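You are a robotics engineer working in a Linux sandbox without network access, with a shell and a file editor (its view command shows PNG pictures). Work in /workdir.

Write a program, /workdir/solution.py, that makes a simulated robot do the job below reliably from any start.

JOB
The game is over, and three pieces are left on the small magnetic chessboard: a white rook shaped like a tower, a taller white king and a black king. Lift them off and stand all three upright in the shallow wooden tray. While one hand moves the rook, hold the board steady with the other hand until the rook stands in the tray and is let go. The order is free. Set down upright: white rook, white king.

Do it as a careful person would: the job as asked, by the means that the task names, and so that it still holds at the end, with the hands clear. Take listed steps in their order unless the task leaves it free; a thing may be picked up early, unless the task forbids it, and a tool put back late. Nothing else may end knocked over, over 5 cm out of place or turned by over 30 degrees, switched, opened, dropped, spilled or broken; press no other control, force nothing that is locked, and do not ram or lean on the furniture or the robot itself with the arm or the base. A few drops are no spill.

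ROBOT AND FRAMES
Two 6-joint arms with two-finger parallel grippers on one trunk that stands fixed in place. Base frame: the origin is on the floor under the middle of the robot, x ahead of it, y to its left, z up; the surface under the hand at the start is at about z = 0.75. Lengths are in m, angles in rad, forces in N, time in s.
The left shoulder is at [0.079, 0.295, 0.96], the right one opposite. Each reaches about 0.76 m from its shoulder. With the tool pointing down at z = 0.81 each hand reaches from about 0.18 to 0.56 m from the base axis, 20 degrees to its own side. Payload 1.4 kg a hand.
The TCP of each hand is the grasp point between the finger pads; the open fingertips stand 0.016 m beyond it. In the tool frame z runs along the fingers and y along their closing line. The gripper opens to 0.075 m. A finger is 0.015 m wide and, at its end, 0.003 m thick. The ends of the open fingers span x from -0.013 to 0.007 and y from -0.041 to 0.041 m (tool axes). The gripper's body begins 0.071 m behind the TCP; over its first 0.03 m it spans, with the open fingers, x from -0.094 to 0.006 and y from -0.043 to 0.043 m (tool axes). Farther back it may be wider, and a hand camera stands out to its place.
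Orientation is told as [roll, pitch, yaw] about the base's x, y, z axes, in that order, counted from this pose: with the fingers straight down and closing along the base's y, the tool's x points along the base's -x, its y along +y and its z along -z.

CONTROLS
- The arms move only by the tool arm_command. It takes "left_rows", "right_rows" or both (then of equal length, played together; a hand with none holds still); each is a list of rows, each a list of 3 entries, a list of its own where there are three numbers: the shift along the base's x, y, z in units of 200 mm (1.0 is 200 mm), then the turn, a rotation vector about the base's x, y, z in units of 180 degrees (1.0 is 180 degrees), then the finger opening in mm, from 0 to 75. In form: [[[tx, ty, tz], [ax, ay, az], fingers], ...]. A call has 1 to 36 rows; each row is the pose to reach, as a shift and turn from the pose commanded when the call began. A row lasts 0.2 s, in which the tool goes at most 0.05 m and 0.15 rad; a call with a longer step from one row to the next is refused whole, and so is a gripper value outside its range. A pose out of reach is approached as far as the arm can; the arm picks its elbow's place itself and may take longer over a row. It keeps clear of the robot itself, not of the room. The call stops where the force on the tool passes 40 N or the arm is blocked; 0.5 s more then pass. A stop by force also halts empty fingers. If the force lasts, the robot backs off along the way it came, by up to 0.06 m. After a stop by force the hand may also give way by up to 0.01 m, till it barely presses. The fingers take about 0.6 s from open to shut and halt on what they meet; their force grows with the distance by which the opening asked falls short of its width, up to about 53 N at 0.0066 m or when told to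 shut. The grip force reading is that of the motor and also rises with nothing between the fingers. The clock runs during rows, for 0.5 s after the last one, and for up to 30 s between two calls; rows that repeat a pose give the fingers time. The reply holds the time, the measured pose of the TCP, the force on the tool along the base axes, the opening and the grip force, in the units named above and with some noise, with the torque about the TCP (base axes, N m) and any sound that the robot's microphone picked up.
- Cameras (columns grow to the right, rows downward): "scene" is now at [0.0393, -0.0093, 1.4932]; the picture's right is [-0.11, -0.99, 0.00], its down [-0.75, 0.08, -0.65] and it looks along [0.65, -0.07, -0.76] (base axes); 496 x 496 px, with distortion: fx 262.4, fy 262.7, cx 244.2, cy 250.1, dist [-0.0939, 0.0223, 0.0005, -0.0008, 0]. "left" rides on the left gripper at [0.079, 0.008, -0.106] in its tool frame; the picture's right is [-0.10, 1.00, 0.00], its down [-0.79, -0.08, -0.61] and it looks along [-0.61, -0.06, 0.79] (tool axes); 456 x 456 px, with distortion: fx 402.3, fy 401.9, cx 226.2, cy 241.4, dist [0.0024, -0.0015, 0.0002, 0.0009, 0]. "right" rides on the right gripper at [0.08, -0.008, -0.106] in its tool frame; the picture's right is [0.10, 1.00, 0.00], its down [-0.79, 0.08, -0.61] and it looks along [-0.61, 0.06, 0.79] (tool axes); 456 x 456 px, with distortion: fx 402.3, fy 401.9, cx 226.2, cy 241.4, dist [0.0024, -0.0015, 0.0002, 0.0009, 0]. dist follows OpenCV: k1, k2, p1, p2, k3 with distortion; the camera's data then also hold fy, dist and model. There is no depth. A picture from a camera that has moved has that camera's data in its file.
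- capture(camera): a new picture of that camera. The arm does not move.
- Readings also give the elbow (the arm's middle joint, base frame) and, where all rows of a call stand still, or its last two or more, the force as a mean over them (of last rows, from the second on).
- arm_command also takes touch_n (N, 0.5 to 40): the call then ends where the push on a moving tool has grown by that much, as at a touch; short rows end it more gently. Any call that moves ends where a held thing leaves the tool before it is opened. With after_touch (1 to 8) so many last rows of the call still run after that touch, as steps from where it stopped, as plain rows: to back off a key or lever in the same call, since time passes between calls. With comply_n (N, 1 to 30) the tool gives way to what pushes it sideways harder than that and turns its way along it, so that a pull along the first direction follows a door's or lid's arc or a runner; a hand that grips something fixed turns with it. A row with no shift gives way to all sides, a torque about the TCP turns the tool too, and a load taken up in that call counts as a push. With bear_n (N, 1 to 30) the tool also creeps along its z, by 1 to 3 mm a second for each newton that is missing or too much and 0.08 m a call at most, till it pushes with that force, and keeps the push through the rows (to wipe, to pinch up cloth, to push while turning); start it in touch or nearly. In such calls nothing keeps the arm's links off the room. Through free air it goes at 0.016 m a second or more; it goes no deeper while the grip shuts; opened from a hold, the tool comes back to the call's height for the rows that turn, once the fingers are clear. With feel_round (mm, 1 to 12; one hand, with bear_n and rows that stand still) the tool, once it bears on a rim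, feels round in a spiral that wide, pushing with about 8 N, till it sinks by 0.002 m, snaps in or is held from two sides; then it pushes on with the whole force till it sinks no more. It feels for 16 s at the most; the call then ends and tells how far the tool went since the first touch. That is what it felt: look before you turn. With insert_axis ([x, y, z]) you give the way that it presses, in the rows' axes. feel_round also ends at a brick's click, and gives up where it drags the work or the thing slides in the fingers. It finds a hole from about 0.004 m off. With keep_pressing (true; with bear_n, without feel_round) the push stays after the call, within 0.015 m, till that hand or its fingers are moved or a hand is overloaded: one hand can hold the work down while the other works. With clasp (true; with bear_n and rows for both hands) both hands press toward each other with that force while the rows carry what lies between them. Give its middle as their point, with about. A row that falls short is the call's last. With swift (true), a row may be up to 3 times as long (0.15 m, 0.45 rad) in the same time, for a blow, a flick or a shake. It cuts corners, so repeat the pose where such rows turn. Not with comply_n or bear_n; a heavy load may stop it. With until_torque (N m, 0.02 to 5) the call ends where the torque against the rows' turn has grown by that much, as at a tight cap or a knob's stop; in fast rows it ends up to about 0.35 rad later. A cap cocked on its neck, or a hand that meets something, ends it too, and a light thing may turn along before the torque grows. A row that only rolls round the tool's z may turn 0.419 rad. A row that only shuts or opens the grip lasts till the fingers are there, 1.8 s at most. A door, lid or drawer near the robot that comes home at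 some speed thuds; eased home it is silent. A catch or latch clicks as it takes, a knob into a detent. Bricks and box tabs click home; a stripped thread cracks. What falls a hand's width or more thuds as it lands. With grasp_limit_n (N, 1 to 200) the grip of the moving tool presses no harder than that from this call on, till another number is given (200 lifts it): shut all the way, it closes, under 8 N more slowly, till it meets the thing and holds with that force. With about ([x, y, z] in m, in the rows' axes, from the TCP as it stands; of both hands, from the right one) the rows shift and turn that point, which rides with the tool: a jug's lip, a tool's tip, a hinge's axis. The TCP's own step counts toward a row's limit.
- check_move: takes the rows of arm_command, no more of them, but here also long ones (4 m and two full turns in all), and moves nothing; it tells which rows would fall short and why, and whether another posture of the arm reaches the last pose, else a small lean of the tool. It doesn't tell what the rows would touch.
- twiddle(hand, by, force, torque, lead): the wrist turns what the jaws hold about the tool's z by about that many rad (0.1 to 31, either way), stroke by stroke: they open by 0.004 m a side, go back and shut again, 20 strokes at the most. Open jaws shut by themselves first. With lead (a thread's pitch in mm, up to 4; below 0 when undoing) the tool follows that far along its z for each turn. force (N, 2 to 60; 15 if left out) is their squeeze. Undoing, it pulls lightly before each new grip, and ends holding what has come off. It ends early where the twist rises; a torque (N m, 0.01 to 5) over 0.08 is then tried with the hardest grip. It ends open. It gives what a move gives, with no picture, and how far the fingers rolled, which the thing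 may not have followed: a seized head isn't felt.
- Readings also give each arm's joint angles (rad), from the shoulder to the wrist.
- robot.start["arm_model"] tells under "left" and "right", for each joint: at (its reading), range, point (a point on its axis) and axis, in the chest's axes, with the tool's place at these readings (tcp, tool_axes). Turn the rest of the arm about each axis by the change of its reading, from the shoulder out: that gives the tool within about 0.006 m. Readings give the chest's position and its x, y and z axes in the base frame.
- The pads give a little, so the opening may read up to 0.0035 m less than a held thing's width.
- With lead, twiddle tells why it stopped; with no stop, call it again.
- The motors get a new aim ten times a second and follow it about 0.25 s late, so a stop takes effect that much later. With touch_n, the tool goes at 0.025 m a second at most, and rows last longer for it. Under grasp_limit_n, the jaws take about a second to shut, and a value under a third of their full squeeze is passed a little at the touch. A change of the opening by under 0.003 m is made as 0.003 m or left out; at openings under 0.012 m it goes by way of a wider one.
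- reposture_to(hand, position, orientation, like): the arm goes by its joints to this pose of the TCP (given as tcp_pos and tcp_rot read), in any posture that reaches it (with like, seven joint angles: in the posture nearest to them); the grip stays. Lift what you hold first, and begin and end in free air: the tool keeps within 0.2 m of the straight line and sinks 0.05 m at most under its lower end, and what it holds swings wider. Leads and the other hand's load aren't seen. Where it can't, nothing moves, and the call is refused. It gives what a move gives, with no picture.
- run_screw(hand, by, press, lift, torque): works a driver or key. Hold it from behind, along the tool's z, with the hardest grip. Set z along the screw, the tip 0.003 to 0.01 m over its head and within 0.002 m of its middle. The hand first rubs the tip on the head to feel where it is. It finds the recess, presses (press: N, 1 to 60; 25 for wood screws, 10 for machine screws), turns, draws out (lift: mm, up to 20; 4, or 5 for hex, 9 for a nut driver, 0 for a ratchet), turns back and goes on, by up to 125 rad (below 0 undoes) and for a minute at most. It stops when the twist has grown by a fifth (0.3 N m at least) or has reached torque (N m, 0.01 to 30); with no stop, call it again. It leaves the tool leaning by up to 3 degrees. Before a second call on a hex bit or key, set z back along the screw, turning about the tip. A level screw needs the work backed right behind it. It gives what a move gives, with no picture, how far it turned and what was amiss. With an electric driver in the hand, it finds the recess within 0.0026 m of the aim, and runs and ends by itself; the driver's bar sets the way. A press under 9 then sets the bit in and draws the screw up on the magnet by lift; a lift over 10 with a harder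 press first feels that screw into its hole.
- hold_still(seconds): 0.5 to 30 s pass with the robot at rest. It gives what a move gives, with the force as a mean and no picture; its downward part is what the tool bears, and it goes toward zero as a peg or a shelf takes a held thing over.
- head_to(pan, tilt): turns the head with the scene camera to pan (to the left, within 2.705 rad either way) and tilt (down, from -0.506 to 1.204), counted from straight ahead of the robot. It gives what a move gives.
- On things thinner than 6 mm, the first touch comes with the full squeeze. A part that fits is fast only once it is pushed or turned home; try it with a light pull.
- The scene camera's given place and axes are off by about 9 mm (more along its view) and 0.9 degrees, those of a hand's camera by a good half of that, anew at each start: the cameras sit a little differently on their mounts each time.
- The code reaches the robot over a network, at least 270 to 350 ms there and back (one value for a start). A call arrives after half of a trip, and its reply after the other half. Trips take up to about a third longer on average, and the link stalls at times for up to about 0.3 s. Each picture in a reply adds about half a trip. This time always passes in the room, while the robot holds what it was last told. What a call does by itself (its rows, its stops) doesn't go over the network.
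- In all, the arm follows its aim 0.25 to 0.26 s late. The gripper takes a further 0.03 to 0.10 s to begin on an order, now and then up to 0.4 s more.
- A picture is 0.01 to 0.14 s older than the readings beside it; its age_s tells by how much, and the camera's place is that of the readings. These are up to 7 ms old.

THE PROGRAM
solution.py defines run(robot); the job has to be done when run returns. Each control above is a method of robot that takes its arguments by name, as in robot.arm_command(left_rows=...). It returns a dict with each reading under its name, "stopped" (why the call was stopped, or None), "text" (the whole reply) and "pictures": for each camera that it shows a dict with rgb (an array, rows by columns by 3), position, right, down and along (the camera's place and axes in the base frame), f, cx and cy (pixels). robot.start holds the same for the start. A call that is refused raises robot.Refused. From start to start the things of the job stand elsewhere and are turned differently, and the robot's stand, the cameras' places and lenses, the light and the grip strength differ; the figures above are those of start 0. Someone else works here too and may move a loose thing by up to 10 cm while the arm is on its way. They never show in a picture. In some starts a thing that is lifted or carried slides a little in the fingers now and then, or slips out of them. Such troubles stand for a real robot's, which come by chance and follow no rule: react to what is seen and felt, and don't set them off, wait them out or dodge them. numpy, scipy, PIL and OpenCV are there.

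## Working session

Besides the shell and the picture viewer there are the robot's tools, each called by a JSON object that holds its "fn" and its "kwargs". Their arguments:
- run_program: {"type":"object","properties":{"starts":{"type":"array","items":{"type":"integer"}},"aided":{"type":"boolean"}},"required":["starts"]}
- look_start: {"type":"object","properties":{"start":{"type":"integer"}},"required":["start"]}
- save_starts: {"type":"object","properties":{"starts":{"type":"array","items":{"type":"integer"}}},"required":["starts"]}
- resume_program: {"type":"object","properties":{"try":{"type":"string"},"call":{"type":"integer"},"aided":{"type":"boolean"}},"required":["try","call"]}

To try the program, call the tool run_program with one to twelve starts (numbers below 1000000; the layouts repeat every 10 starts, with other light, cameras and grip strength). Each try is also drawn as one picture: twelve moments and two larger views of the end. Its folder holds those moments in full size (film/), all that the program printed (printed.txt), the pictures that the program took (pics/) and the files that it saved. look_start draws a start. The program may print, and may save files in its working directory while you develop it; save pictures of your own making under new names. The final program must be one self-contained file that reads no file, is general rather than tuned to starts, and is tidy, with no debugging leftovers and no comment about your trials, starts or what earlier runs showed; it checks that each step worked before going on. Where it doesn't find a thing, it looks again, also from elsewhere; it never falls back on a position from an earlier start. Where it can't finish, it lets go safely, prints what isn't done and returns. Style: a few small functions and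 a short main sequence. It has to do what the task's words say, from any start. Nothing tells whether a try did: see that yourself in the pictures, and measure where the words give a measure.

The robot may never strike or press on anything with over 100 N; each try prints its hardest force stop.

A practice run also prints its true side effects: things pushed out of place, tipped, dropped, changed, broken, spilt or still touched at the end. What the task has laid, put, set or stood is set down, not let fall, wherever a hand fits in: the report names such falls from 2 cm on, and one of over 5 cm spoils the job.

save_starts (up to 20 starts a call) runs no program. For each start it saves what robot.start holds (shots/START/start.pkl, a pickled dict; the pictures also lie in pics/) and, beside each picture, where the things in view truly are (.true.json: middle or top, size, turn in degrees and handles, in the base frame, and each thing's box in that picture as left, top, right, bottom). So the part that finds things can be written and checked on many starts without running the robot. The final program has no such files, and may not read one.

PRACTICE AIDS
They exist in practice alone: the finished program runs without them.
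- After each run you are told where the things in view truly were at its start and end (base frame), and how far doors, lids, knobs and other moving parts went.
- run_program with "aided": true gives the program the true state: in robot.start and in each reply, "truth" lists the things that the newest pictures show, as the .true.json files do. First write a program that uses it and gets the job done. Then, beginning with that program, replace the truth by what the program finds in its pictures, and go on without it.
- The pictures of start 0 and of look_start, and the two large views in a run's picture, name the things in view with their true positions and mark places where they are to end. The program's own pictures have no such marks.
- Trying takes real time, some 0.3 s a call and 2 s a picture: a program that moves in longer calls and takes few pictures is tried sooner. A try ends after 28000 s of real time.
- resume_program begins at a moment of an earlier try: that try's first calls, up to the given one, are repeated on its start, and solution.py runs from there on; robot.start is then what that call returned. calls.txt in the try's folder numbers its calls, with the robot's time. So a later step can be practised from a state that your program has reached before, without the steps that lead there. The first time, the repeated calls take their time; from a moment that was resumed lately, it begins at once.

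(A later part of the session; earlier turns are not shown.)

View /workdir/runs/014_start1/film.png

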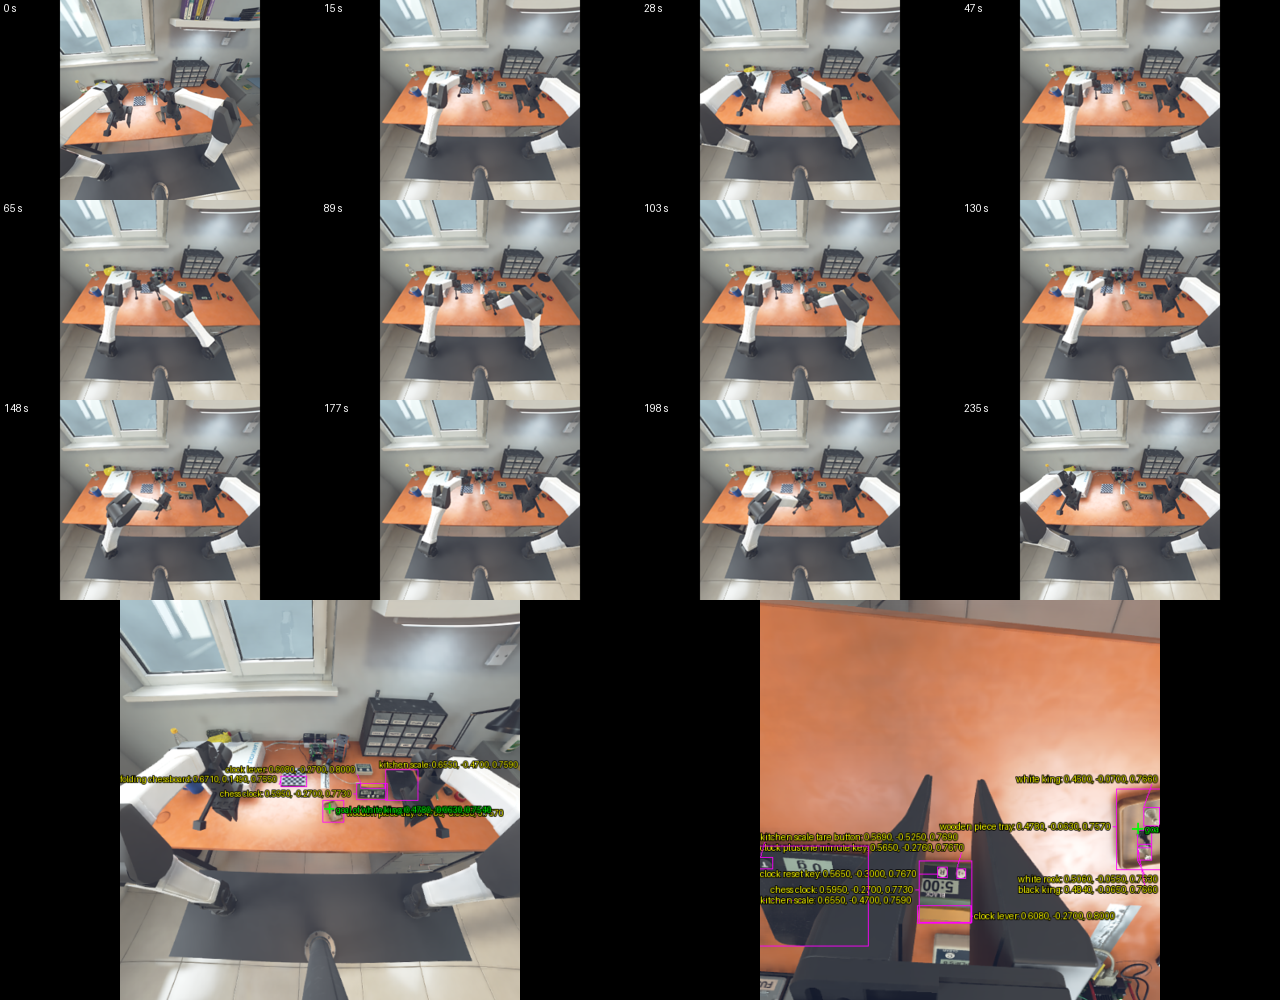

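{"fn": "run_program", "kwargs": {"starts": [22,23,24,25,26,27,28,29,30,31,33,41], "aided": true}}

```text
start 22: the program ran to its end; ended at 463 s after 194 calls; force stops 0; side effects: none; picture: runs/015_start22/film.png
truly, at the start (base frame, m): white rook middle [0.596, -0.004, 0.77], turned -98.0 degrees; folding chessboard middle [0.616, 0.05, 0.755], turned -90.0 degrees; piece tray top [0.49, 0.021, 0.754], turned -36.0 degrees; black king middle [0.642, -0.004, 0.773], turned -90.0 degrees; white king middle [0.642, 0.027, 0.773], turned -90.0 degrees; wooden piece tray middle [0.49, 0.021, 0.757], turned -36.0 degrees; chess clock middle [0.545, -0.37, 0.773], turned -90.0 degrees; white serial lead middle [0.637, -0.228, 0.755]; grey serial plug middle [0.706, -0.148, 0.766], turned -47.0 degrees; far chessboard half middle [0.685, 0.05, 0.758], turned to -0.0 degrees (shut 180.0, open 0.0); beige serial lead middle [0.708, -0.184, 0.754]
truly, at the end (base frame, m): white rook middle [0.514, 0.006, 0.763], turned -89.0 degrees; folding chessboard middle [0.627, 0.053, 0.755], turned -89.0 degrees; piece tray top [0.49, 0.021, 0.754], turned -36.0 degrees; black king middle [0.655, 0.003, 0.773], turned -88.0 degrees; white king middle [0.49, 0.022, 0.766], turned -100.0 degrees; clock plus one minute key middle [0.515, -0.376, 0.767], slid to -0.0 (shut 0.0, open 0.002); clock reset key middle [0.515, -0.4, 0.767], slid to -0.0 (shut 0.0, open 0.002); clock lever middle [0.558, -0.37, 0.8], turned to 3.5 degrees (shut -4.0, open 4.0); chess clock middle [0.545, -0.37, 0.773], turned -90.0 degrees; white jack plug middle [0.615, -0.314, 0.754], turned 9.0 degrees; wooden piece tray middle [0.49, 0.021, 0.757], turned -36.0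 degrees; white serial lead middle [0.637, -0.228, 0.755]; carton lid middle [0.699, 0.374, 0.833], turned to -0.0 degrees (shut 0.0, open 150.0); mug middle [0.56, 0.61, 0.797], turned 110.0 degrees; white carton middle [0.699, 0.38, 0.791], turned -90.0 degrees
truly, parts that move: far chessboard half turns from 180 (shut) to 0 (open) degrees: -0 at the start, -0 to -0 on the way, -0 at the end; carton lid turns from 0 (shut) to 150 (open) degrees: -0 at the start, -0 to -0 on the way, -0 at the end; clock lever turns from -4 (shut) to 4 (open) degrees: 3.5 at the start, 3.5 to 3.5 on the way, 3.5 at the end; clock start and pause key slides from 0 (shut) to 2 (open) mm: -0 at the start, -0 to -0 on the way, -0 at the end; clock plus one minute key slides from 0 (shut) to 2 (open) mm: -0 at the start, -0 to -0 on the way, -0 at the end; clock reset key slides from 0 (shut) to 2 (open) mm: -0 at the start, -0 to -0 on the way, -0 at the end; tester ping key slides from 0 (shut) to 2 (open) mm: -0 at the start, -0 to -0 on the way, -0 at the end; tester clear key slides from 0 (shut) to 2 (open) mm: -0 at the start, -0 to -0 on the way, -0 at the end
black king: the tray is not where it was
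black king: the tray is not where it was
black king: the tray is not where it was
black king: the tray is not where it was
Not standing in the tray: black king

start 23: the program ran to its end; ended at 230 s after 104 calls; force stops 0; side effects: none; picture: runs/015_start23/film.png
truly, at the start (base frame, m): white rook middle [0.646, -0.004, 0.77], turned -98.0 degrees; folding chessboard middle [0.666, 0.05, 0.755], turned -90.0 degrees; piece tray top [0.513, 0.01, 0.754], turned -131.0 degrees; black king middle [0.692, -0.004, 0.773], turned -90.0 degrees; white king middle [0.692, 0.027, 0.773], turned -90.0 degrees; wooden piece tray middle [0.513, 0.01, 0.757], turned -131.0 degrees; clock start and pause key middle [0.565, -0.352, 0.767], slid to -0.0 (shut 0.0, open 0.002); clock lever middle [0.608, -0.37, 0.8], turned to 3.5 degrees (shut -4.0, open 4.0); chess clock middle [0.595, -0.37, 0.773], turned -90.0 degrees; white serial lead middle [0.687, -0.228, 0.755]; grey serial plug middle [0.756, -0.148, 0.766], turned -47.0 degrees; beige serial lead middle [0.758, -0.184, 0.754]
truly, at the end (base frame, m): white rook middle [0.531, 0.032, 0.763], turned -91.0 degrees; folding chessboard middle [0.674, 0.046, 0.755], turned -90.0 degrees; piece tray top [0.513, 0.01, 0.754], turned -130.0 degrees; black king middle [0.513, 0.01, 0.766], turned -80.0 degrees; white king middle [0.489, -0.01, 0.766], turned -101.0 degrees; clock start and pause key middle [0.565, -0.352, 0.767], slid to -0.0 (shut 0.0, open 0.002); clock plus one minute key middle [0.565, -0.376, 0.767], slid to -0.0 (shut 0.0, open 0.002); clock reset key middle [0.565, -0.4, 0.767], slid to -0.0 (shut 0.0, open 0.002); clock lever middle [0.608, -0.37, 0.8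], turned to 3.5 degrees (shut -4.0, open 4.0); chess clock middle [0.595, -0.37, 0.773], turned -90.0 degrees; wooden piece tray middle [0.513, 0.01, 0.757], turned -130.0 degrees; white jack plug middle [0.665, -0.314, 0.754], turned 9.0 degrees; white serial lead middle [0.687, -0.228, 0.755]
truly, parts that move: clock start and pause key slides from 0 (shut) to 2 (open) mm: -0 at the start, -0 to -0 on the way, -0 at the end; clock lever turns from -4 (shut) to 4 (open) degrees: 3.5 at the start, 3.5 to 3.5 on the way, 3.5 at the end; far chessboard half turns from 180 (shut) to 0 (open) degrees: -0 at the start, -0 to -0 on the way, -0 at the end; carton lid turns from 0 (shut) to 150 (open) degrees: -0 at the start, -0 to -0 on the way, -0 at the end; clock plus one minute key slides from 0 (shut) to 2 (open) mm: -0 at the start, -0 to -0 on the way, -0 at the end; clock reset key slides from 0 (shut) to 2 (open) mm: -0 at the start, -0 to -0 on the way, -0 at the end
All three pieces stand in the tray.

start 24: the program ran to its end; ended at 669 s after 284 calls; force stops 0; side effects: white king tipped; picture: runs/015_start24/film.png
truly, at the start (base frame, m): white rook middle [0.496, -0.004, 0.77], turned -98.0 degrees; folding chessboard middle [0.516, 0.05, 0.755], turned -90.0 degrees; piece tray top [0.423, -0.241, 0.754], turned -13.0 degrees; black king middle [0.542, -0.004, 0.773], turned -90.0 degrees; white king middle [0.542, 0.027, 0.773], turned -90.0 degrees; wooden piece tray middle [0.423, -0.241, 0.757], turned -13.0 degrees; clock start and pause key middle [0.415, -0.352, 0.767], slid to -0.0 (shut 0.0, open 0.002); clock lever middle [0.458, -0.37, 0.8], turned to 3.5 degrees (shut -4.0, open 4.0); clock plus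 one minute key middle [0.415, -0.376, 0.767], slid to -0.0 (shut 0.0, open 0.002); chess clock middle [0.445, -0.37, 0.773], turned -90.0 degrees; white serial lead middle [0.537, -0.228, 0.755]; clock reset key middle [0.415, -0.4, 0.767], slid to -0.0 (shut 0.0, open 0.002); grey serial plug middle [0.606, -0.148, 0.766], turned -47.0 degrees; beige serial lead middle [0.608, -0.184, 0.754]; far chessboard half middle [0.585, 0.05, 0.758], turned to -0.0 degrees (shut 180.0, open 0.0); yellow gender changer middle [0.637, -0.12, 0.766], turned -47.0 degrees
truly, at the end (base frame, m): white rook middle [0.509, -0.008, 0.77], turned -113.0 degrees; folding chessboard middle [0.521, 0.042, 0.755], turned -93.0 degrees; piece tray top [0.424, -0.241, 0.754], turned -13.0 degrees; black king middle [0.397, -0.236, 0.766], turned -109.0 degrees; white king middle [0.445, -0.248, 0.758], turned -98.0 degrees; clock start and pause key middle [0.415, -0.352, 0.767], slid to -0.0 (shut 0.0, open 0.002); clock lever middle [0.458, -0.37, 0.8], turned to 3.5 degrees (shut -4.0, open 4.0); clock plus one minute key middle [0.415, -0.376, 0.767], slid to -0.0 (shut 0.0, open 0.002); clock reset key middle [0.415, -0.4, 0.767], slid to -0.0 (shut 0.0, open 0.002); wooden piece tray middle [0.424, -0.241, 0.757], turned -13.0 degrees; chess clock middle [0.445, -0.37, 0.773], turned -90.0 degrees; white jack plug middle [0.515, -0.314, 0.754], turned 9.0 degrees; white serial lead middle [0.537, -0.228, 0.755]; carton lid middle [0.599, 0.374, 0.833], turned to -0.0 degrees (shut 0.0, open 150.0); white carton middle [0.599, 0.38, 0.791], turned -90.0 degrees; serial link tester middle [0.612, -0.349, 0.763], turned -90.0 degrees
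truly, parts that move: clock start and pause key slides from 0 (shut) to 2 (open) mm: -0 at the start, -0 to -0 on the way, -0 at the end; clock lever turns from -4 (shut) to 4 (open) degrees: 3.5 at the start, 3.5 to 3.5 on the way, 3.5 at the end; clock plus one minute key slides from 0 (shut) to 2 (open) mm: -0 at the start, -0 to -0 on the way, -0 at the end; clock reset key slides from 0 (shut) to 2 (open) mm: -0 at the start, -0 to -0 on the way, -0 at the end; far chessboard half turns from 180 (shut) to 0 (open) degrees: -0 at the start, -0 to -0 on the way, -0 at the end; carton lid turns from 0 (shut) to 150 (open) degrees: -0 at the start, -0 to -0 on the way, -0 at the end; tester ping key slides from 0 (shut) to 2 (open) mm: -0 at the start, -0 to -0 on the way, -0 at the end; tester clear key slides from 0 (shut) to 2 (open) mm: -0 at the start, -0 to -0 on the way, -0 at the end
white rook: the tray is not where it was
white rook: the tray is not where it was
white rook: stopped in row 3 (right hand): the held thing left the tool; the commanded pose is now the measured one
white king: the tray is not where it was
white king: the tray is not where it was
white king: the tray is not where it was
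white king: the tray is not where it was
Not standing in the tray: white king

start 25: the program ran to its end; ended at 227 s after 108 calls; force stops 0; side effects: none; picture: runs/015_start25/film.png
truly, at the start (base frame, m): white rook middle [0.496, -0.004, 0.77], turned -98.0 degrees; folding chessboard middle [0.516, 0.05, 0.755], turned -90.0 degrees; piece tray top [0.337, -0.188, 0.754], turned -70.0 degrees; white king middle [0.542, 0.027, 0.773], turned -90.0 degrees; wooden piece tray middle [0.337, -0.188, 0.757], turned -70.0 degrees; clock start and pause key middle [0.415, -0.352, 0.767], slid to -0.0 (shut 0.0, open 0.002); clock lever middle [0.458, -0.37, 0.8], turned to 3.5 degrees (shut -4.0, open 4.0); white serial lead middle [0.537, -0.228, 0.755]; chess clock middle [0.445, -0.37, 0.773], turned -90.0 degrees; white jack plug middle [0.515, -0.314, 0.754], turned 9.0 degrees; far chessboard half middle [0.585, 0.05, 0.758], turned to -0.0 degrees (shut 180.0, open 0.0); beige serial lead middle [0.608, -0.184, 0.754]; grey serial plug middle [0.606, -0.148, 0.766], turned -47.0 degrees; carton lid middle [0.599, 0.374, 0.833], turned to -0.0 degrees (shut 0.0, open 150.0); yellow gender changer middle [0.637, -0.12, 0.766], turned -47.0 degrees; white carton middle [0.599, 0.38, 0.791], turned -90.0 degrees
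truly, at the end (base frame, m): white rook middle [0.328, -0.163, 0.763], turned -102.0 degrees; folding chessboard middle [0.518, 0.049, 0.755], turned -90.0 degrees; piece tray top [0.337, -0.188, 0.754], turned -70.0 degrees; black king middle [0.335, -0.188, 0.766], turned -95.0 degrees; white king middle [0.347, -0.215, 0.766], turned -102.0 degrees; clock start and pause key middle [0.415, -0.352, 0.767], slid to -0.0 (shut 0.0, open 0.002); clock lever middle [0.458, -0.37, 0.8], turned to 3.5 degrees (shut -4.0, open 4.0); clock plus one minute key middle [0.415, -0.376, 0.767], slid to -0.0 (shut 0.0, open 0.002); wooden piece tray middle [0.337, -0.188, 0.757], turned -70.0 degrees; clock reset key middle [0.415, -0.4, 0.767], slid to -0.0 (shut 0.0, open 0.002); chess clock middle [0.445, -0.37, 0.773], turned -90.0 degrees; white jack plug middle [0.515, -0.314, 0.754], turned 9.0 degrees; white serial lead middle [0.537, -0.228, 0.755]; carton lid middle [0.599, 0.374, 0.833], turned to -0.0 degrees (shut 0.0, open 150.0); white carton middle [0.599, 0.38, 0.791], turned -90.0 degrees; serial link tester middle [0.612, -0.349, 0.763], turned -90.0 degrees
truly, parts that move: clock start and pause key slides from 0 (shut) to 2 (open) mm: -0 at the start, -0 to -0 on the way, -0 at the end; clock lever turns from -4 (shut) to 4 (open) degrees: 3.5 at the start, 3.5 to 3.5 on the way, 3.5 at the end; far chessboard half turns from 180 (shut) to 0 (open) degrees: -0 at the start, -0 to -0 on the way, -0 at the end; carton lid turns from 0 (shut) to 150 (open) degrees: -0 at the start, -0 to -0 on the way, -0 at the end; clock plus one minute key slides from 0 (shut) to 2 (open) mm: -0 at the start, -0 to -0 on the way, -0 at the end; tester ping key slides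 from 0 (shut) to 2 (open) mm: -0 at the start, -0 to -0 on the way, -0 at the end; tester clear key slides from 0 (shut) to 2 (open) mm: -0 at the start, -0 to -0 on the way, -0 at the end; kitchen scale tare button slides from 0 (shut) to 2 (open) mm: -0 at the start, -0 to -0 on the way, -0 at the end
All three pieces stand in the tray.

start 26: the program ran to its end; ended at 228 s after 102 calls; force stops 0; side effects: none; picture: runs/015_start26/film.png
truly, at the start (base frame, m): white rook middle [0.546, 0.046, 0.77], turned -98.0 degrees; folding chessboard middle [0.566, 0.1, 0.755], turned -90.0 degrees; piece tray top [0.349, -0.046, 0.754], turned -162.0 degrees; black king middle [0.592, 0.046, 0.773], turned -90.0 degrees; wooden piece tray middle [0.349, -0.046, 0.757], turned -162.0 degrees; far chessboard half middle [0.635, 0.1, 0.758], turned to -0.0 degrees (shut 180.0, open 0.0); carton lid middle [0.649, 0.424, 0.833], turned to -0.0 degrees (shut 0.0, open 150.0); clock start and pause key middle [0.465, -0.302, 0.767], slid to -0.0 (shut 0.0, open 0.002); white carton middle [0.649, 0.43, 0.791], turned -90.0 degrees; clock plus one minute key middle [0.465, -0.326, 0.767], slid to -0.0 (shut 0.0, open 0.002); clock lever middle [0.508, -0.32, 0.8], turned to 3.5 degrees (shut -4.0, open 4.0); chess clock middle [0.495, -0.32, 0.773], turned -90.0 degrees; thin wire offcut middle [0.69, 0.014, 0.75]; round power plug middle [0.729, -0.004, 0.814], turned -90.0 degrees; white serial lead middle [0.587, -0.178, 0.755]; slim power bank middle [0.755, 0.432, 0.842], turned -50.0 degrees
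truly, at the end (base frame, m): white rook middle [0.38, -0.033, 0.763], turned -99.0 degrees; folding chessboard middle [0.568, 0.101, 0.755], turned -91.0 degrees; piece tray top [0.349, -0.046, 0.754], turned -161.0 degrees; black king middle [0.352, -0.047, 0.766], turned -119.0 degrees; white king middle [0.323, -0.057, 0.766], turned -120.0 degrees; clock start and pause key middle [0.465, -0.302, 0.767], slid to -0.0 (shut 0.0, open 0.002); clock reset key middle [0.465, -0.35, 0.767], slid to -0.0 (shut 0.0, open 0.002); clock lever middle [0.508, -0.32, 0.8], turned to 3.5 degrees (shut -4.0, open 4.0); chess clock middle [0.495, -0.32, 0.773], turned -90.0 degrees; wooden piece tray middle [0.349, -0.046, 0.757], turned -161.0 degrees; white serial lead middle [0.587, -0.178, 0.755]; carton lid middle [0.649, 0.424, 0.833], turned to -0.0 degrees (shut 0.0, open 150.0); tester ping key middle [0.647, -0.284, 0.777], slid to -0.0 (shut 0.0, open 0.002); kitchen scale middle [0.555, -0.52, 0.759], turned -90.0 degrees; serial link tester middle [0.662, -0.299, 0.763], turned -90.0 degrees; white carton middle [0.649, 0.43, 0.791], turned -90.0 degrees
truly, parts that move: far chessboard half turns from 180 (shut) to 0 (open) degrees: -0 at the start, -0 to -0 on the way, -0 at the end; carton lid turns from 0 (shut) to 150 (open) degrees: -0 at the start, -0 to -0 on the way, -0 at the end; clock start and pause key slides from 0 (shut) to 2 (open) mm: -0 at the start, -0 to -0 on the way, -0 at the end; clock plus one minute key slides from 0 (shut) to 2 (open) mm: -0 at the start, -0 to -0 on the way, -0 at the end; clock lever turns from -4 (shut) to 4 (open) degrees: 3.5 at the start, 3.5 to 3.5 on the way, 3.5 at the end; clock reset key slides from 0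 (shut) to 2 (open) mm: -0 at the start, -0 to -0 on the way, -0 at the end; tester ping key slides from 0 (shut) to 2 (open) mm: -0 at the start, -0 to -0 on the way, -0 at the end; tester clear key slides from 0 (shut) to 2 (open) mm: -0 at the start, -0 to -0 on the way, -0 at the end
All three pieces stand in the tray.

start 27: the program ran to its end; ended at 0 s after 0 calls; force stops 0; side effects: none; picture: runs/015_start27/film.png
truly, at the start (base frame, m): white rook middle [0.496, 0.096, 0.77], turned -98.0 degrees; folding chessboard middle [0.516, 0.15, 0.755], turned -90.0 degrees; piece tray top [0.326, -0.02, 0.754], turned -95.0 degrees; black king middle [0.542, 0.096, 0.773], turned -90.0 degrees; white king middle [0.542, 0.127, 0.773], turned -90.0 degrees; wooden piece tray middle [0.326, -0.02, 0.757], turned -95.0 degrees; clock start and pause key middle [0.415, -0.252, 0.767], slid to -0.0 (shut 0.0, open 0.002); clock lever middle [0.458, -0.27, 0.8], turned to 3.5 degrees (shut -4.0, open 4.0); clock plus one minute key middle [0.415, -0.276, 0.767], slid to -0.0 (shut 0.0, open 0.002); chess clock middle [0.445, -0.27, 0.773], turned -90.0 degrees; clock reset key middle [0.415, -0.3, 0.767], slid to -0.0 (shut 0.0, open 0.002); white serial lead middle [0.537, -0.128, 0.755]; white jack plug middle [0.515, -0.214, 0.754], turned 9.0 degrees; beige serial lead middle [0.608, -0.084, 0.754]; grey serial plug middle [0.606, -0.048, 0.766], turned -47.0 degrees; far chessboard half middle [0.585, 0.15, 0.758], turned to -0.0 degrees (shut 180.0, open 0.0)
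truly, at the end (base frame, m): white rook middle [0.496, 0.096, 0.77], turned -98.0 degrees; folding chessboard middle [0.516, 0.15, 0.755], turned -90.0 degrees; piece tray top [0.326, -0.02, 0.754], turned -95.0 degrees; black king middle [0.542, 0.096, 0.773], turned -90.0 degrees; white king middle [0.542, 0.127, 0.773], turned -90.0 degrees; wooden piece tray middle [0.326, -0.02, 0.757], turned -95.0 degrees; clock start and pause key middle [0.415, -0.252, 0.767], slid to -0.0 (shut 0.0, open 0.002); clock lever middle [0.458, -0.27, 0.8], turned to 3.5 degrees (shut -4.0, open 4.0); clock plus one minute key middle [0.415, -0.276, 0.767], slid to -0.0 (shut 0.0, open 0.002); chess clock middle [0.445, -0.27, 0.773], turned -90.0 degrees; clock reset key middle [0.415, -0.3, 0.767], slid to -0.0 (shut 0.0, open 0.002); white serial lead middle [0.537, -0.128, 0.755]; white jack plug middle [0.515, -0.214, 0.754], turned 9.0 degrees; beige serial lead middle [0.608, -0.084, 0.754]; grey serial plug middle [0.606, -0.048, 0.766], turned -47.0 degrees; far chessboard half middle [0.585, 0.15, 0.758], turned to -0.0 degrees (shut 180.0, open 0.0)
truly, parts that move: clock start and pause key slides from 0 (shut) to 2 (open) mm: -0 at the start, -0 to -0 on the way, -0 at the end; clock lever turns from -4 (shut) to 4 (open) degrees: 3.5 at the start, 3.5 to 3.5 on the way, 3.5 at the end; clock plus one minute key slides from 0 (shut) to 2 (open) mm: -0 at the start, -0 to -0 on the way, -0 at the end; clock reset key slides from 0 (shut) to 2 (open) mm: -0 at the start, -0 to -0 on the way, -0 at the end; far chessboard half turns from 180 (shut) to 0 (open) degrees: -0 at the start, -0 to -0 on the way, -0 at the end
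white rook: the left hand cannot reach there
white rook: the left hand cannot reach there
white rook: the left hand cannot reach there
white rook: the left hand cannot reach there
black king: the left hand cannot reach there
black king: the left hand cannot reach there
black king: the left hand cannot reach there
black king: the left hand cannot reach there
white king: the left hand cannot reach there
white king: the left hand cannot reach there
white king: the left hand cannot reach there
white king: the left hand cannot reach there
Stopped: the left hand cannot reach there
Not standing in the tray: white rook, black king, white king

start 28: the program ran to its end; ended at 220 s after 106 calls; force stops 0; side effects: none; picture: runs/015_start28/film.png
truly, at the start (base frame, m): white rook middle [0.496, 0.046, 0.77], turned -98.0 degrees; folding chessboard middle [0.516, 0.1, 0.755], turned -90.0 degrees; piece tray top [0.343, -0.052, 0.754], turned -71.0 degrees; black king middle [0.542, 0.046, 0.773], turned -90.0 degrees; white king middle [0.542, 0.077, 0.773], turned -90.0 degrees; wooden piece tray middle [0.343, -0.052, 0.757], turned -71.0 degrees; white serial lead middle [0.537, -0.178, 0.755]; clock lever middle [0.458, -0.32, 0.8], turned to 3.5 degrees (shut -4.0, open 4.0); chess clock middle [0.445, -0.32, 0.773], turned -90.0 degrees; white jack plug middle [0.515, -0.264, 0.754], turned 9.0 degrees; grey serial plug middle [0.606, -0.098, 0.766], turned -47.0 degrees; beige serial lead middle [0.608, -0.134, 0.754]; yellow gender changer middle [0.637, -0.07, 0.766], turned -47.0 degrees; far chessboard half middle [0.585, 0.1, 0.758], turned to -0.0 degrees (shut 180.0, open 0.0); thin wire offcut middle [0.64, 0.014,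 0.75]; round power plug middle [0.679, -0.004, 0.814], turned -90.0 degrees
truly, at the end (base frame, m): folding chessboard middle [0.518, 0.095, 0.755], turned -90.0 degrees; piece tray top [0.343, -0.052, 0.754], turned -71.0 degrees; black king middle [0.346, -0.051, 0.766], turned -82.0 degrees; white king middle [0.35, -0.077, 0.766], turned -120.0 degrees; clock lever middle [0.458, -0.32, 0.8], turned to 3.5 degrees (shut -4.0, open 4.0); clock start and pause key middle [0.415, -0.302, 0.767], slid to -0.0 (shut 0.0, open 0.002); clock plus one minute key middle [0.415, -0.326, 0.767], slid to -0.0 (shut 0.0, open 0.002); clock reset key middle [0.415, -0.35, 0.767], slid to -0.0 (shut 0.0, open 0.002); chess clock middle [0.445, -0.32, 0.773], turned -90.0 degrees; white jack plug middle [0.515, -0.264, 0.754], turned 9.0 degrees; wooden piece tray middle [0.343, -0.052, 0.757], turned -71.0 degrees; white serial lead middle [0.537, -0.178, 0.755]; carton lid middle [0.599, 0.424, 0.833], turned to -0.0 degrees (shut 0.0, open 150.0); tester ping key middle [0.597, -0.284, 0.777], slid to -0.0 (shut 0.0, open 0.002); kitchen scale tare button middle [0.419, -0.575, 0.769], slid to -0.0 (shut 0.0, open 0.002); kitchen scale middle [0.505, -0.52, 0.759], turned -90.0 degrees
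truly, parts that move: clock lever turns from -4 (shut) to 4 (open) degrees: 3.5 at the start, 3.5 to 3.5 on the way, 3.5 at the end; far chessboard half turns from 180 (shut) to 0 (open) degrees: -0 at the start, -0 to -0 on the way, -0 at the end; carton lid turns from 0 (shut) to 150 (open) degrees: -0 at the start, -0 to -0 on the way, -0 at the end; clock start and pause key slides from 0 (shut) to 2 (open) mm: -0 at the start, -0 to -0 on the way, -0 at the end; clock plus one minute key slides from 0 (shut) to 2 (open) mm: -0 at the start, -0 to -0 on the way, -0 at the end; clock reset key slides from 0 (shut) to 2 (open) mm: -0 at the start, -0 to -0 on the way, -0 at the end; tester ping key slides from 0 (shut) to 2 (open) mm: -0 at the start, -0 to -0 on the way, -0 at the end; tester clear key slides from 0 (shut) to 2 (open) mm: -0 at the start, -0 to -0 on the way, -0 at the end
All three pieces stand in the tray.

start 29: the program ran to its end; ended at 222 s after 105 calls; force stops 0; side effects: none; picture: runs/015_start29/film.png
truly, at the start (base frame, m): white rook middle [0.596, -0.004, 0.77], turned -98.0 degrees; folding chessboard middle [0.616, 0.05, 0.755], turned -90.0 degrees; piece tray top [0.442, -0.038, 0.754], turned 128.0 degrees; black king middle [0.642, -0.004, 0.773], turned -90.0 degrees; white king middle [0.642, 0.027, 0.773], turned -90.0 degrees; wooden piece tray middle [0.442, -0.038, 0.757], turned 128.0 degrees; clock lever middle [0.558, -0.37, 0.8], turned to 3.5 degrees (shut -4.0, open 4.0); chess clock middle [0.545, -0.37, 0.773], turned -90.0 degrees; white serial lead middle [0.637, -0.228, 0.755]; grey serial plug middle [0.706, -0.148, 0.766], turned -47.0 degrees; beige serial lead middle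 [0.708, -0.184, 0.754]; yellow gender changer middle [0.737, -0.12, 0.766], turned -47.0 degrees; far chessboard half middle [0.685, 0.05, 0.758], turned to -0.0 degrees (shut 180.0, open 0.0); thin wire offcut middle [0.74, -0.036, 0.75]; serial link tester middle [0.712, -0.349, 0.763], turned -90.0 degrees; beige serial plug middle [0.761, -0.092, 0.761], turned -90.0 degrees
truly, at the end (base frame, m): white rook middle [0.462, -0.058, 0.763], turned -100.0 degrees; folding chessboard middle [0.619, 0.047, 0.755], turned -90.0 degrees; piece tray top [0.442, -0.038, 0.754], turned 128.0 degrees; black king middle [0.439, -0.037, 0.766], turned -82.0 degrees; white king middle [0.422, -0.015, 0.766], turned -110.0 degrees; clock start and pause key middle [0.515, -0.352, 0.767], slid to -0.0 (shut 0.0, open 0.002); clock plus one minute key middle [0.515, -0.376, 0.767], slid to -0.0 (shut 0.0, open 0.002); clock reset key middle [0.515, -0.4, 0.767], slid to -0.0 (shut 0.0, open 0.002); clock lever middle [0.558, -0.37, 0.8], turned to 3.5 degrees (shut -4.0, open 4.0); chess clock middle [0.545, -0.37, 0.773], turned -90.0 degrees; wooden piece tray middle [0.442, -0.038, 0.757], turned 128.0 degrees; white jack plug middle [0.615, -0.314, 0.754], turned 9.0 degrees; white serial lead middle [0.637, -0.228, 0.755]; carton lid middle [0.699, 0.374, 0.833], turned to -0.0 degrees (shut 0.0, open 150.0); mug middle [0.56, 0.61, 0.797], turned 110.0 degrees; tester ping key middle [0.697, -0.334, 0.777], slid to -0.0 (shut 0.0, open 0.002)
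truly, parts that move: clock lever turns from -4 (shut) to 4 (open) degrees: 3.5 at the start, 3.5 to 3.5 on the way, 3.5 at the end; far chessboard half turns from 180 (shut) to 0 (open) degrees: -0 at the start, -0 to -0 on the way, -0 at the end; carton lid turns from 0 (shut) to 150 (open) degrees: -0 at the start, -0 to -0 on the way, -0 at the end; clock start and pause key slides from 0 (shut) to 2 (open) mm: -0 at the start, -0 to -0 on the way, -0 at the end; clock plus one minute key slides from 0 (shut) to 2 (open) mm: -0 at the start, -0 to -0 on the way, -0 at the end; tester ping key slides from 0 (shut) to 2 (open) mm: -0 at the start, -0 to -0 on the way, -0 at the end; tester clear key slides from 0 (shut) to 2 (open) mm: -0 at the start, -0 to -0 on the way, -0 at the end; clock reset key slides from 0 (shut) to 2 (open) mm: -0 at the start, -0 to -0 on the way, -0 at the end
All three pieces stand in the tray.

start 30: the program ran to its end; ended at 220 s after 103 calls; force stops 0; side effects: none; picture: runs/015_start30/film.png
truly, at the start (base frame, m): white rook middle [0.546, 0.046, 0.77], turned -98.0 degrees; folding chessboard middle [0.566, 0.1, 0.755], turned -90.0 degrees; piece tray top [0.436, -0.004, 0.754], turned 105.0 degrees; black king middle [0.592, 0.046, 0.773], turned -90.0 degrees; white king middle [0.592, 0.077, 0.773], turned -90.0 degrees; wooden piece tray middle [0.436, -0.004, 0.757], turned 105.0 degrees; clock start and pause key middle [0.465, -0.302, 0.767], slid to -0.0 (shut 0.0, open 0.002); chess clock middle [0.495, -0.32, 0.773], turned -90.0 degrees; white serial lead middle [0.587, -0.178, 0.755]; far chessboard half middle [0.635, 0.1, 0.758], turned to -0.0 degrees (shut 180.0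, open 0.0); grey serial plug middle [0.656, -0.098, 0.766], turned -47.0 degrees; beige serial lead middle [0.658, -0.134, 0.754]
truly, at the end (base frame, m): folding chessboard middle [0.568, 0.099, 0.755], turned -91.0 degrees; piece tray top [0.436, -0.004, 0.754], turned 105.0 degrees; black king middle [0.437, -0.007, 0.766], turned -106.0 degrees; white king middle [0.443, -0.033, 0.766], turned -109.0 degrees; clock start and pause key middle [0.465, -0.302, 0.767], slid to -0.0 (shut 0.0, open 0.002); clock plus one minute key middle [0.465, -0.326, 0.767], slid to -0.0 (shut 0.0, open 0.002); clock lever middle [0.508, -0.32, 0.8], turned to 3.5 degrees (shut -4.0, open 4.0); clock reset key middle [0.465, -0.35, 0.767], slid to -0.0 (shut 0.0, open 0.002); chess clock middle [0.495, -0.32, 0.773], turned -90.0 degrees; white serial lead middle [0.587, -0.178, 0.755]; wooden piece tray middle [0.436, -0.004, 0.757], turned 105.0 degrees; carton lid middle [0.649, 0.424, 0.833], turned to -0.0 degrees (shut 0.0, open 150.0); tester ping key middle [0.647, -0.284, 0.777], slid to -0.0 (shut 0.0, open 0.002); kitchen scale middle [0.555, -0.52, 0.759], turned -90.0 degrees; serial link tester middle [0.662, -0.299, 0.763], turned -90.0 degrees; white carton middle [0.649, 0.43, 0.791], turned -90.0 degrees
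truly, parts that move: clock start and pause key slides from 0 (shut) to 2 (open) mm: -0 at the start, -0 to -0 on the way, -0 at the end; far chessboard half turns from 180 (shut) to 0 (open) degrees: -0 at the start, -0 to -0 on the way, -0 at the end; carton lid turns from 0 (shut) to 150 (open) degrees: -0 at the start, -0 to -0 on the way, -0 at the end; clock lever turns from -4 (shut) to 4 (open) degrees: 3.5 at the start, 3.5 to 3.5 on the way, 3.5 at the end; clock plus one minute key slides from 0 (shut) to 2 (open) mm: -0 at the start, -0 to -0 on the way, -0 at the end; clock reset key slides from 0 (shut) to 2 (open) mm: -0 at the start, -0 to -0 on the way, -0 at the end; tester ping key slides from 0 (shut) to 2 (open) mm: -0 at the start, -0 to -0 on the way, -0 at the end; tester clear key slides from 0 (shut) to 2 (open) mm: -0 at the start, -0 to -0 on the way, -0 at the end
All three pieces stand in the tray.

start 31: the program ran to its end; ended at 231 s after 107 calls; force stops 0; side effects: none; picture: runs/015_start31/film.png
truly, at the start (base frame, m): white rook middle [0.646, 0.096, 0.77], turned -98.0 degrees; folding chessboard middle [0.666, 0.15, 0.755], turned -90.0 degrees; piece tray top [0.478, -0.063, 0.754], turned -158.0 degrees; black king middle [0.692, 0.096, 0.773], turned -90.0 degrees; white king middle [0.692, 0.127, 0.773], turned -90.0 degrees; wooden piece tray middle [0.478, -0.063, 0.757], turned -158.0 degrees; clock reset key middle [0.565, -0.3, 0.767], slid to -0.0 (shut 0.0, open 0.002); chess clock middle [0.595, -0.27, 0.773], turned -90.0 degrees; white jack plug middle [0.665, -0.214, 0.754], turned 9.0 degrees; white serial lead middle [0.687, -0.128, 0.755]; far chessboard half middle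 [0.735, 0.15, 0.758], turned to -0.0 degrees (shut 180.0, open 0.0)
truly, at the end (base frame, m): white rook middle [0.507, -0.052, 0.763], turned -103.0 degrees; folding chessboard middle [0.667, 0.151, 0.755], turned -90.0 degrees; piece tray top [0.479, -0.063, 0.754], turned -158.0 degrees; black king middle [0.482, -0.064, 0.766], turned -147.0 degrees; white king middle [0.453, -0.073, 0.766], turned -115.0 degrees; clock reset key middle [0.565, -0.3, 0.767], slid to -0.0 (shut 0.0, open 0.002); clock plus one minute key middle [0.565, -0.276, 0.767], slid to -0.0 (shut 0.0, open 0.002); clock start and pause key middle [0.565, -0.252, 0.767], slid to -0.0 (shut 0.0, open 0.002); clock lever middle [0.608, -0.27, 0.8], turned to 3.5 degrees (shut -4.0, open 4.0); chess clock middle [0.595, -0.27, 0.773], turned -90.0 degrees; wooden piece tray middle [0.479, -0.063, 0.757], turned -158.0 degrees; kitchen scale tare button middle [0.569, -0.525, 0.769], slid to -0.0 (shut 0.0, open 0.002); white jack plug middle [0.665, -0.214, 0.754], turned 9.0 degrees; kitchen scale middle [0.655, -0.47, 0.759], turned -90.0 degrees
truly, parts that move: clock reset key slides from 0 (shut) to 2 (open) mm: -0 at the start, -0 to -0 on the way, -0 at the end; far chessboard half turns from 180 (shut) to 0 (open) degrees: -0 at the start, -0 to -0 on the way, -0 at the end; clock lever turns from -4 (shut) to 4 (open) degrees: 3.5 at the start, 3.5 to 3.5 on the way, 3.5 at the end; carton lid turns from 0 (shut) to 150 (open) degrees: -0 at the start, -0 to -0 on the way, -0 at the end; clock plus one minute key slides from 0 (shut) to 2 (open) mm: -0 at the start, -0 to -0 on the way, -0 at the end; clock start and pause key slides from 0 (shut) to 2 (open) mm: -0 at the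 start, -0 to -0 on the way, -0 at the end; tester ping key slides from 0 (shut) to 2 (open) mm: -0 at the start, -0 to -0 on the way, -0 at the end; kitchen scale tare button slides from 0 (shut) to 2 (open) mm: -0 at the start, -0 to -0 on the way, -0 at the end
All three pieces stand in the tray.

start 33: the program ran to its end; ended at 238 s after 110 calls; force stops 0; side effects: none; picture: runs/015_start33/film.png
truly, at the start (base frame, m): white rook middle [0.646, -0.004, 0.77], turned -98.0 degrees; folding chessboard middle [0.666, 0.05, 0.755], turned -90.0 degrees; piece tray top [0.513, 0.01, 0.754], turned -131.0 degrees; black king middle [0.692, -0.004, 0.773], turned -90.0 degrees; white king middle [0.692, 0.027, 0.773], turned -90.0 degrees; wooden piece tray middle [0.513, 0.01, 0.757], turned -131.0 degrees; clock start and pause key middle [0.565, -0.352, 0.767], slid to -0.0 (shut 0.0, open 0.002); clock lever middle [0.608, -0.37, 0.8], turned to 3.5 degrees (shut -4.0, open 4.0); chess clock middle [0.595, -0.37, 0.773], turned -90.0 degrees; white serial lead middle [0.687, -0.228, 0.755]; beige serial lead middle [0.758, -0.184, 0.754]; grey serial plug middle [0.756, -0.148, 0.766], turned -47.0 degrees
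truly, at the end (base frame, m): white rook middle [0.533, 0.032, 0.763], turned -93.0 degrees; folding chessboard middle [0.679, 0.039, 0.755], turned -89.0 degrees; piece tray top [0.513, 0.01, 0.754], turned -131.0 degrees; black king middle [0.516, 0.011, 0.766], turned -79.0 degrees; white king middle [0.497, -0.014, 0.766], turned -108.0 degrees; clock start and pause key middle [0.565, -0.352, 0.767], slid to -0.0 (shut 0.0, open 0.002); clock plus one minute key middle [0.565, -0.376, 0.767], slid to -0.0 (shut 0.0, open 0.002); clock reset key middle [0.565, -0.4, 0.767], slid to -0.0 (shut 0.0, open 0.002); clock lever middle [0.608, -0.37, 0.8], turned to 3.5 degrees (shut -4.0, open 4.0); chess clock middle [0.595, -0.37, 0.773], turned -90.0 degrees; wooden piece tray middle [0.513, 0.01, 0.757], turned -131.0 degrees; white jack plug middle [0.665, -0.314, 0.754], turned 9.0 degrees; white serial lead middle [0.687, -0.228, 0.755]
truly, parts that move: clock start and pause key slides from 0 (shut) to 2 (open) mm: -0 at the start, -0 to -0 on the way, -0 at the end; clock lever turns from -4 (shut) to 4 (open) degrees: 3.5 at the start, 3.5 to 3.5 on the way, 3.5 at the end; far chessboard half turns from 180 (shut) to 0 (open) degrees: -0 at the start, -0 to -0 on the way, -0 at the end; carton lid turns from 0 (shut) to 150 (open) degrees: -0 at the start, -0 to -0 on the way, -0 at the end; clock plus one minute key slides from 0 (shut) to 2 (open) mm: -0 at the start, -0 to -0 on the way, -0 at the end; clock reset key slides from 0 (shut) to 2 (open) mm: -0 at the start, -0 to -0 on the way, -0 at the end
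All three pieces stand in the tray.

start 41: the program ran to its end; ended at 349 s after 146 calls; force stops 0; side effects: none; picture: runs/015_start41/film.png
truly, at the start (base frame, m): white rook middle [0.646, 0.096, 0.77], turned -98.0 degrees; folding chessboard middle [0.666, 0.15, 0.755], turned -90.0 degrees; piece tray top [0.478, -0.063, 0.754], turned -158.0 degrees; black king middle [0.692, 0.096, 0.773], turned -90.0 degrees; white king middle [0.692, 0.127, 0.773], turned -90.0 degrees; wooden piece tray middle [0.478, -0.063, 0.757], turned -158.0 degrees; clock lever middle [0.608, -0.27, 0.8], turned to 3.5 degrees (shut -4.0, open 4.0); chess clock middle [0.595, -0.27, 0.773], turned -90.0 degrees; far chessboard half middle [0.735, 0.15, 0.758], turned to -0.0 degrees (shut 180.0, open 0.0); white jack plug middle [0.665, -0.214, 0.754], turned 9.0 degrees; white serial lead middle [0.687, -0.128, 0.755]
truly, at the end (base frame, m): white rook middle [0.52, -0.047, 0.763], turned -102.0 degrees; folding chessboard middle [0.673, 0.152, 0.755], turned -90.0 degrees; piece tray top [0.479, -0.063, 0.754], turned -158.0 degrees; black king middle [0.498, -0.047, 0.766], turned -106.0 degrees; white king middle [0.477, -0.063, 0.766], turned -114.0 degrees; clock reset key middle [0.565, -0.3, 0.767], slid to -0.0 (shut 0.0, open 0.002); clock plus one minute key middle [0.565, -0.276, 0.767], slid to -0.0 (shut 0.0, open 0.002); clock start and pause key middle [0.565, -0.252, 0.767], slid to -0.0 (shut 0.0, open 0.002); clock lever middle [0.608, -0.27, 0.8], turned to 3.5 degrees (shut -4.0, open 4.0); chess clock middle [0.595, -0.27, 0.773], turned -90.0 degrees; wooden piece tray middle [0.479, -0.063, 0.757], turned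 -158.0 degrees; kitchen scale tare button middle [0.569, -0.525, 0.769], slid to -0.0 (shut 0.0, open 0.002); white jack plug middle [0.665, -0.214, 0.754], turned 9.0 degrees; kitchen scale middle [0.655, -0.47, 0.759], turned -90.0 degrees
truly, parts that move: clock lever turns from -4 (shut) to 4 (open) degrees: 3.5 at the start, 3.5 to 3.5 on the way, 3.5 at the end; far chessboard half turns from 180 (shut) to 0 (open) degrees: -0 at the start, -0 to -0 on the way, -0 at the end; clock reset key slides from 0 (shut) to 2 (open) mm: -0 at the start, -0 to -0 on the way, -0 at the end; clock plus one minute key slides from 0 (shut) to 2 (open) mm: -0 at the start, -0 to -0 on the way, -0 at the end; clock start and pause key slides from 0 (shut) to 2 (open) mm: -0 at the start, -0 to -0 on the way, -0 at the end; carton lid turns from 0 (shut) to 150 (open) degrees: -0 at the start, -0 to -0 on the way, -0 at the end; kitchen scale tare button slides from 0 (shut) to 2 (open) mm: -0 at the start, -0 to -0 on the way, -0 at the end; tester ping key slides from 0 (shut) to 2 (open) mm: -0 at the start, -0 to -0 on the way, -0 at the end
white rook: the white rook does not stand in the tray
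white rook: the white rook is out of reach
white rook: the white rook is not to be seen on the board
white rook: the white rook is out of reach
black king: the black king is not where it was
Not standing in the tray: white rook
```

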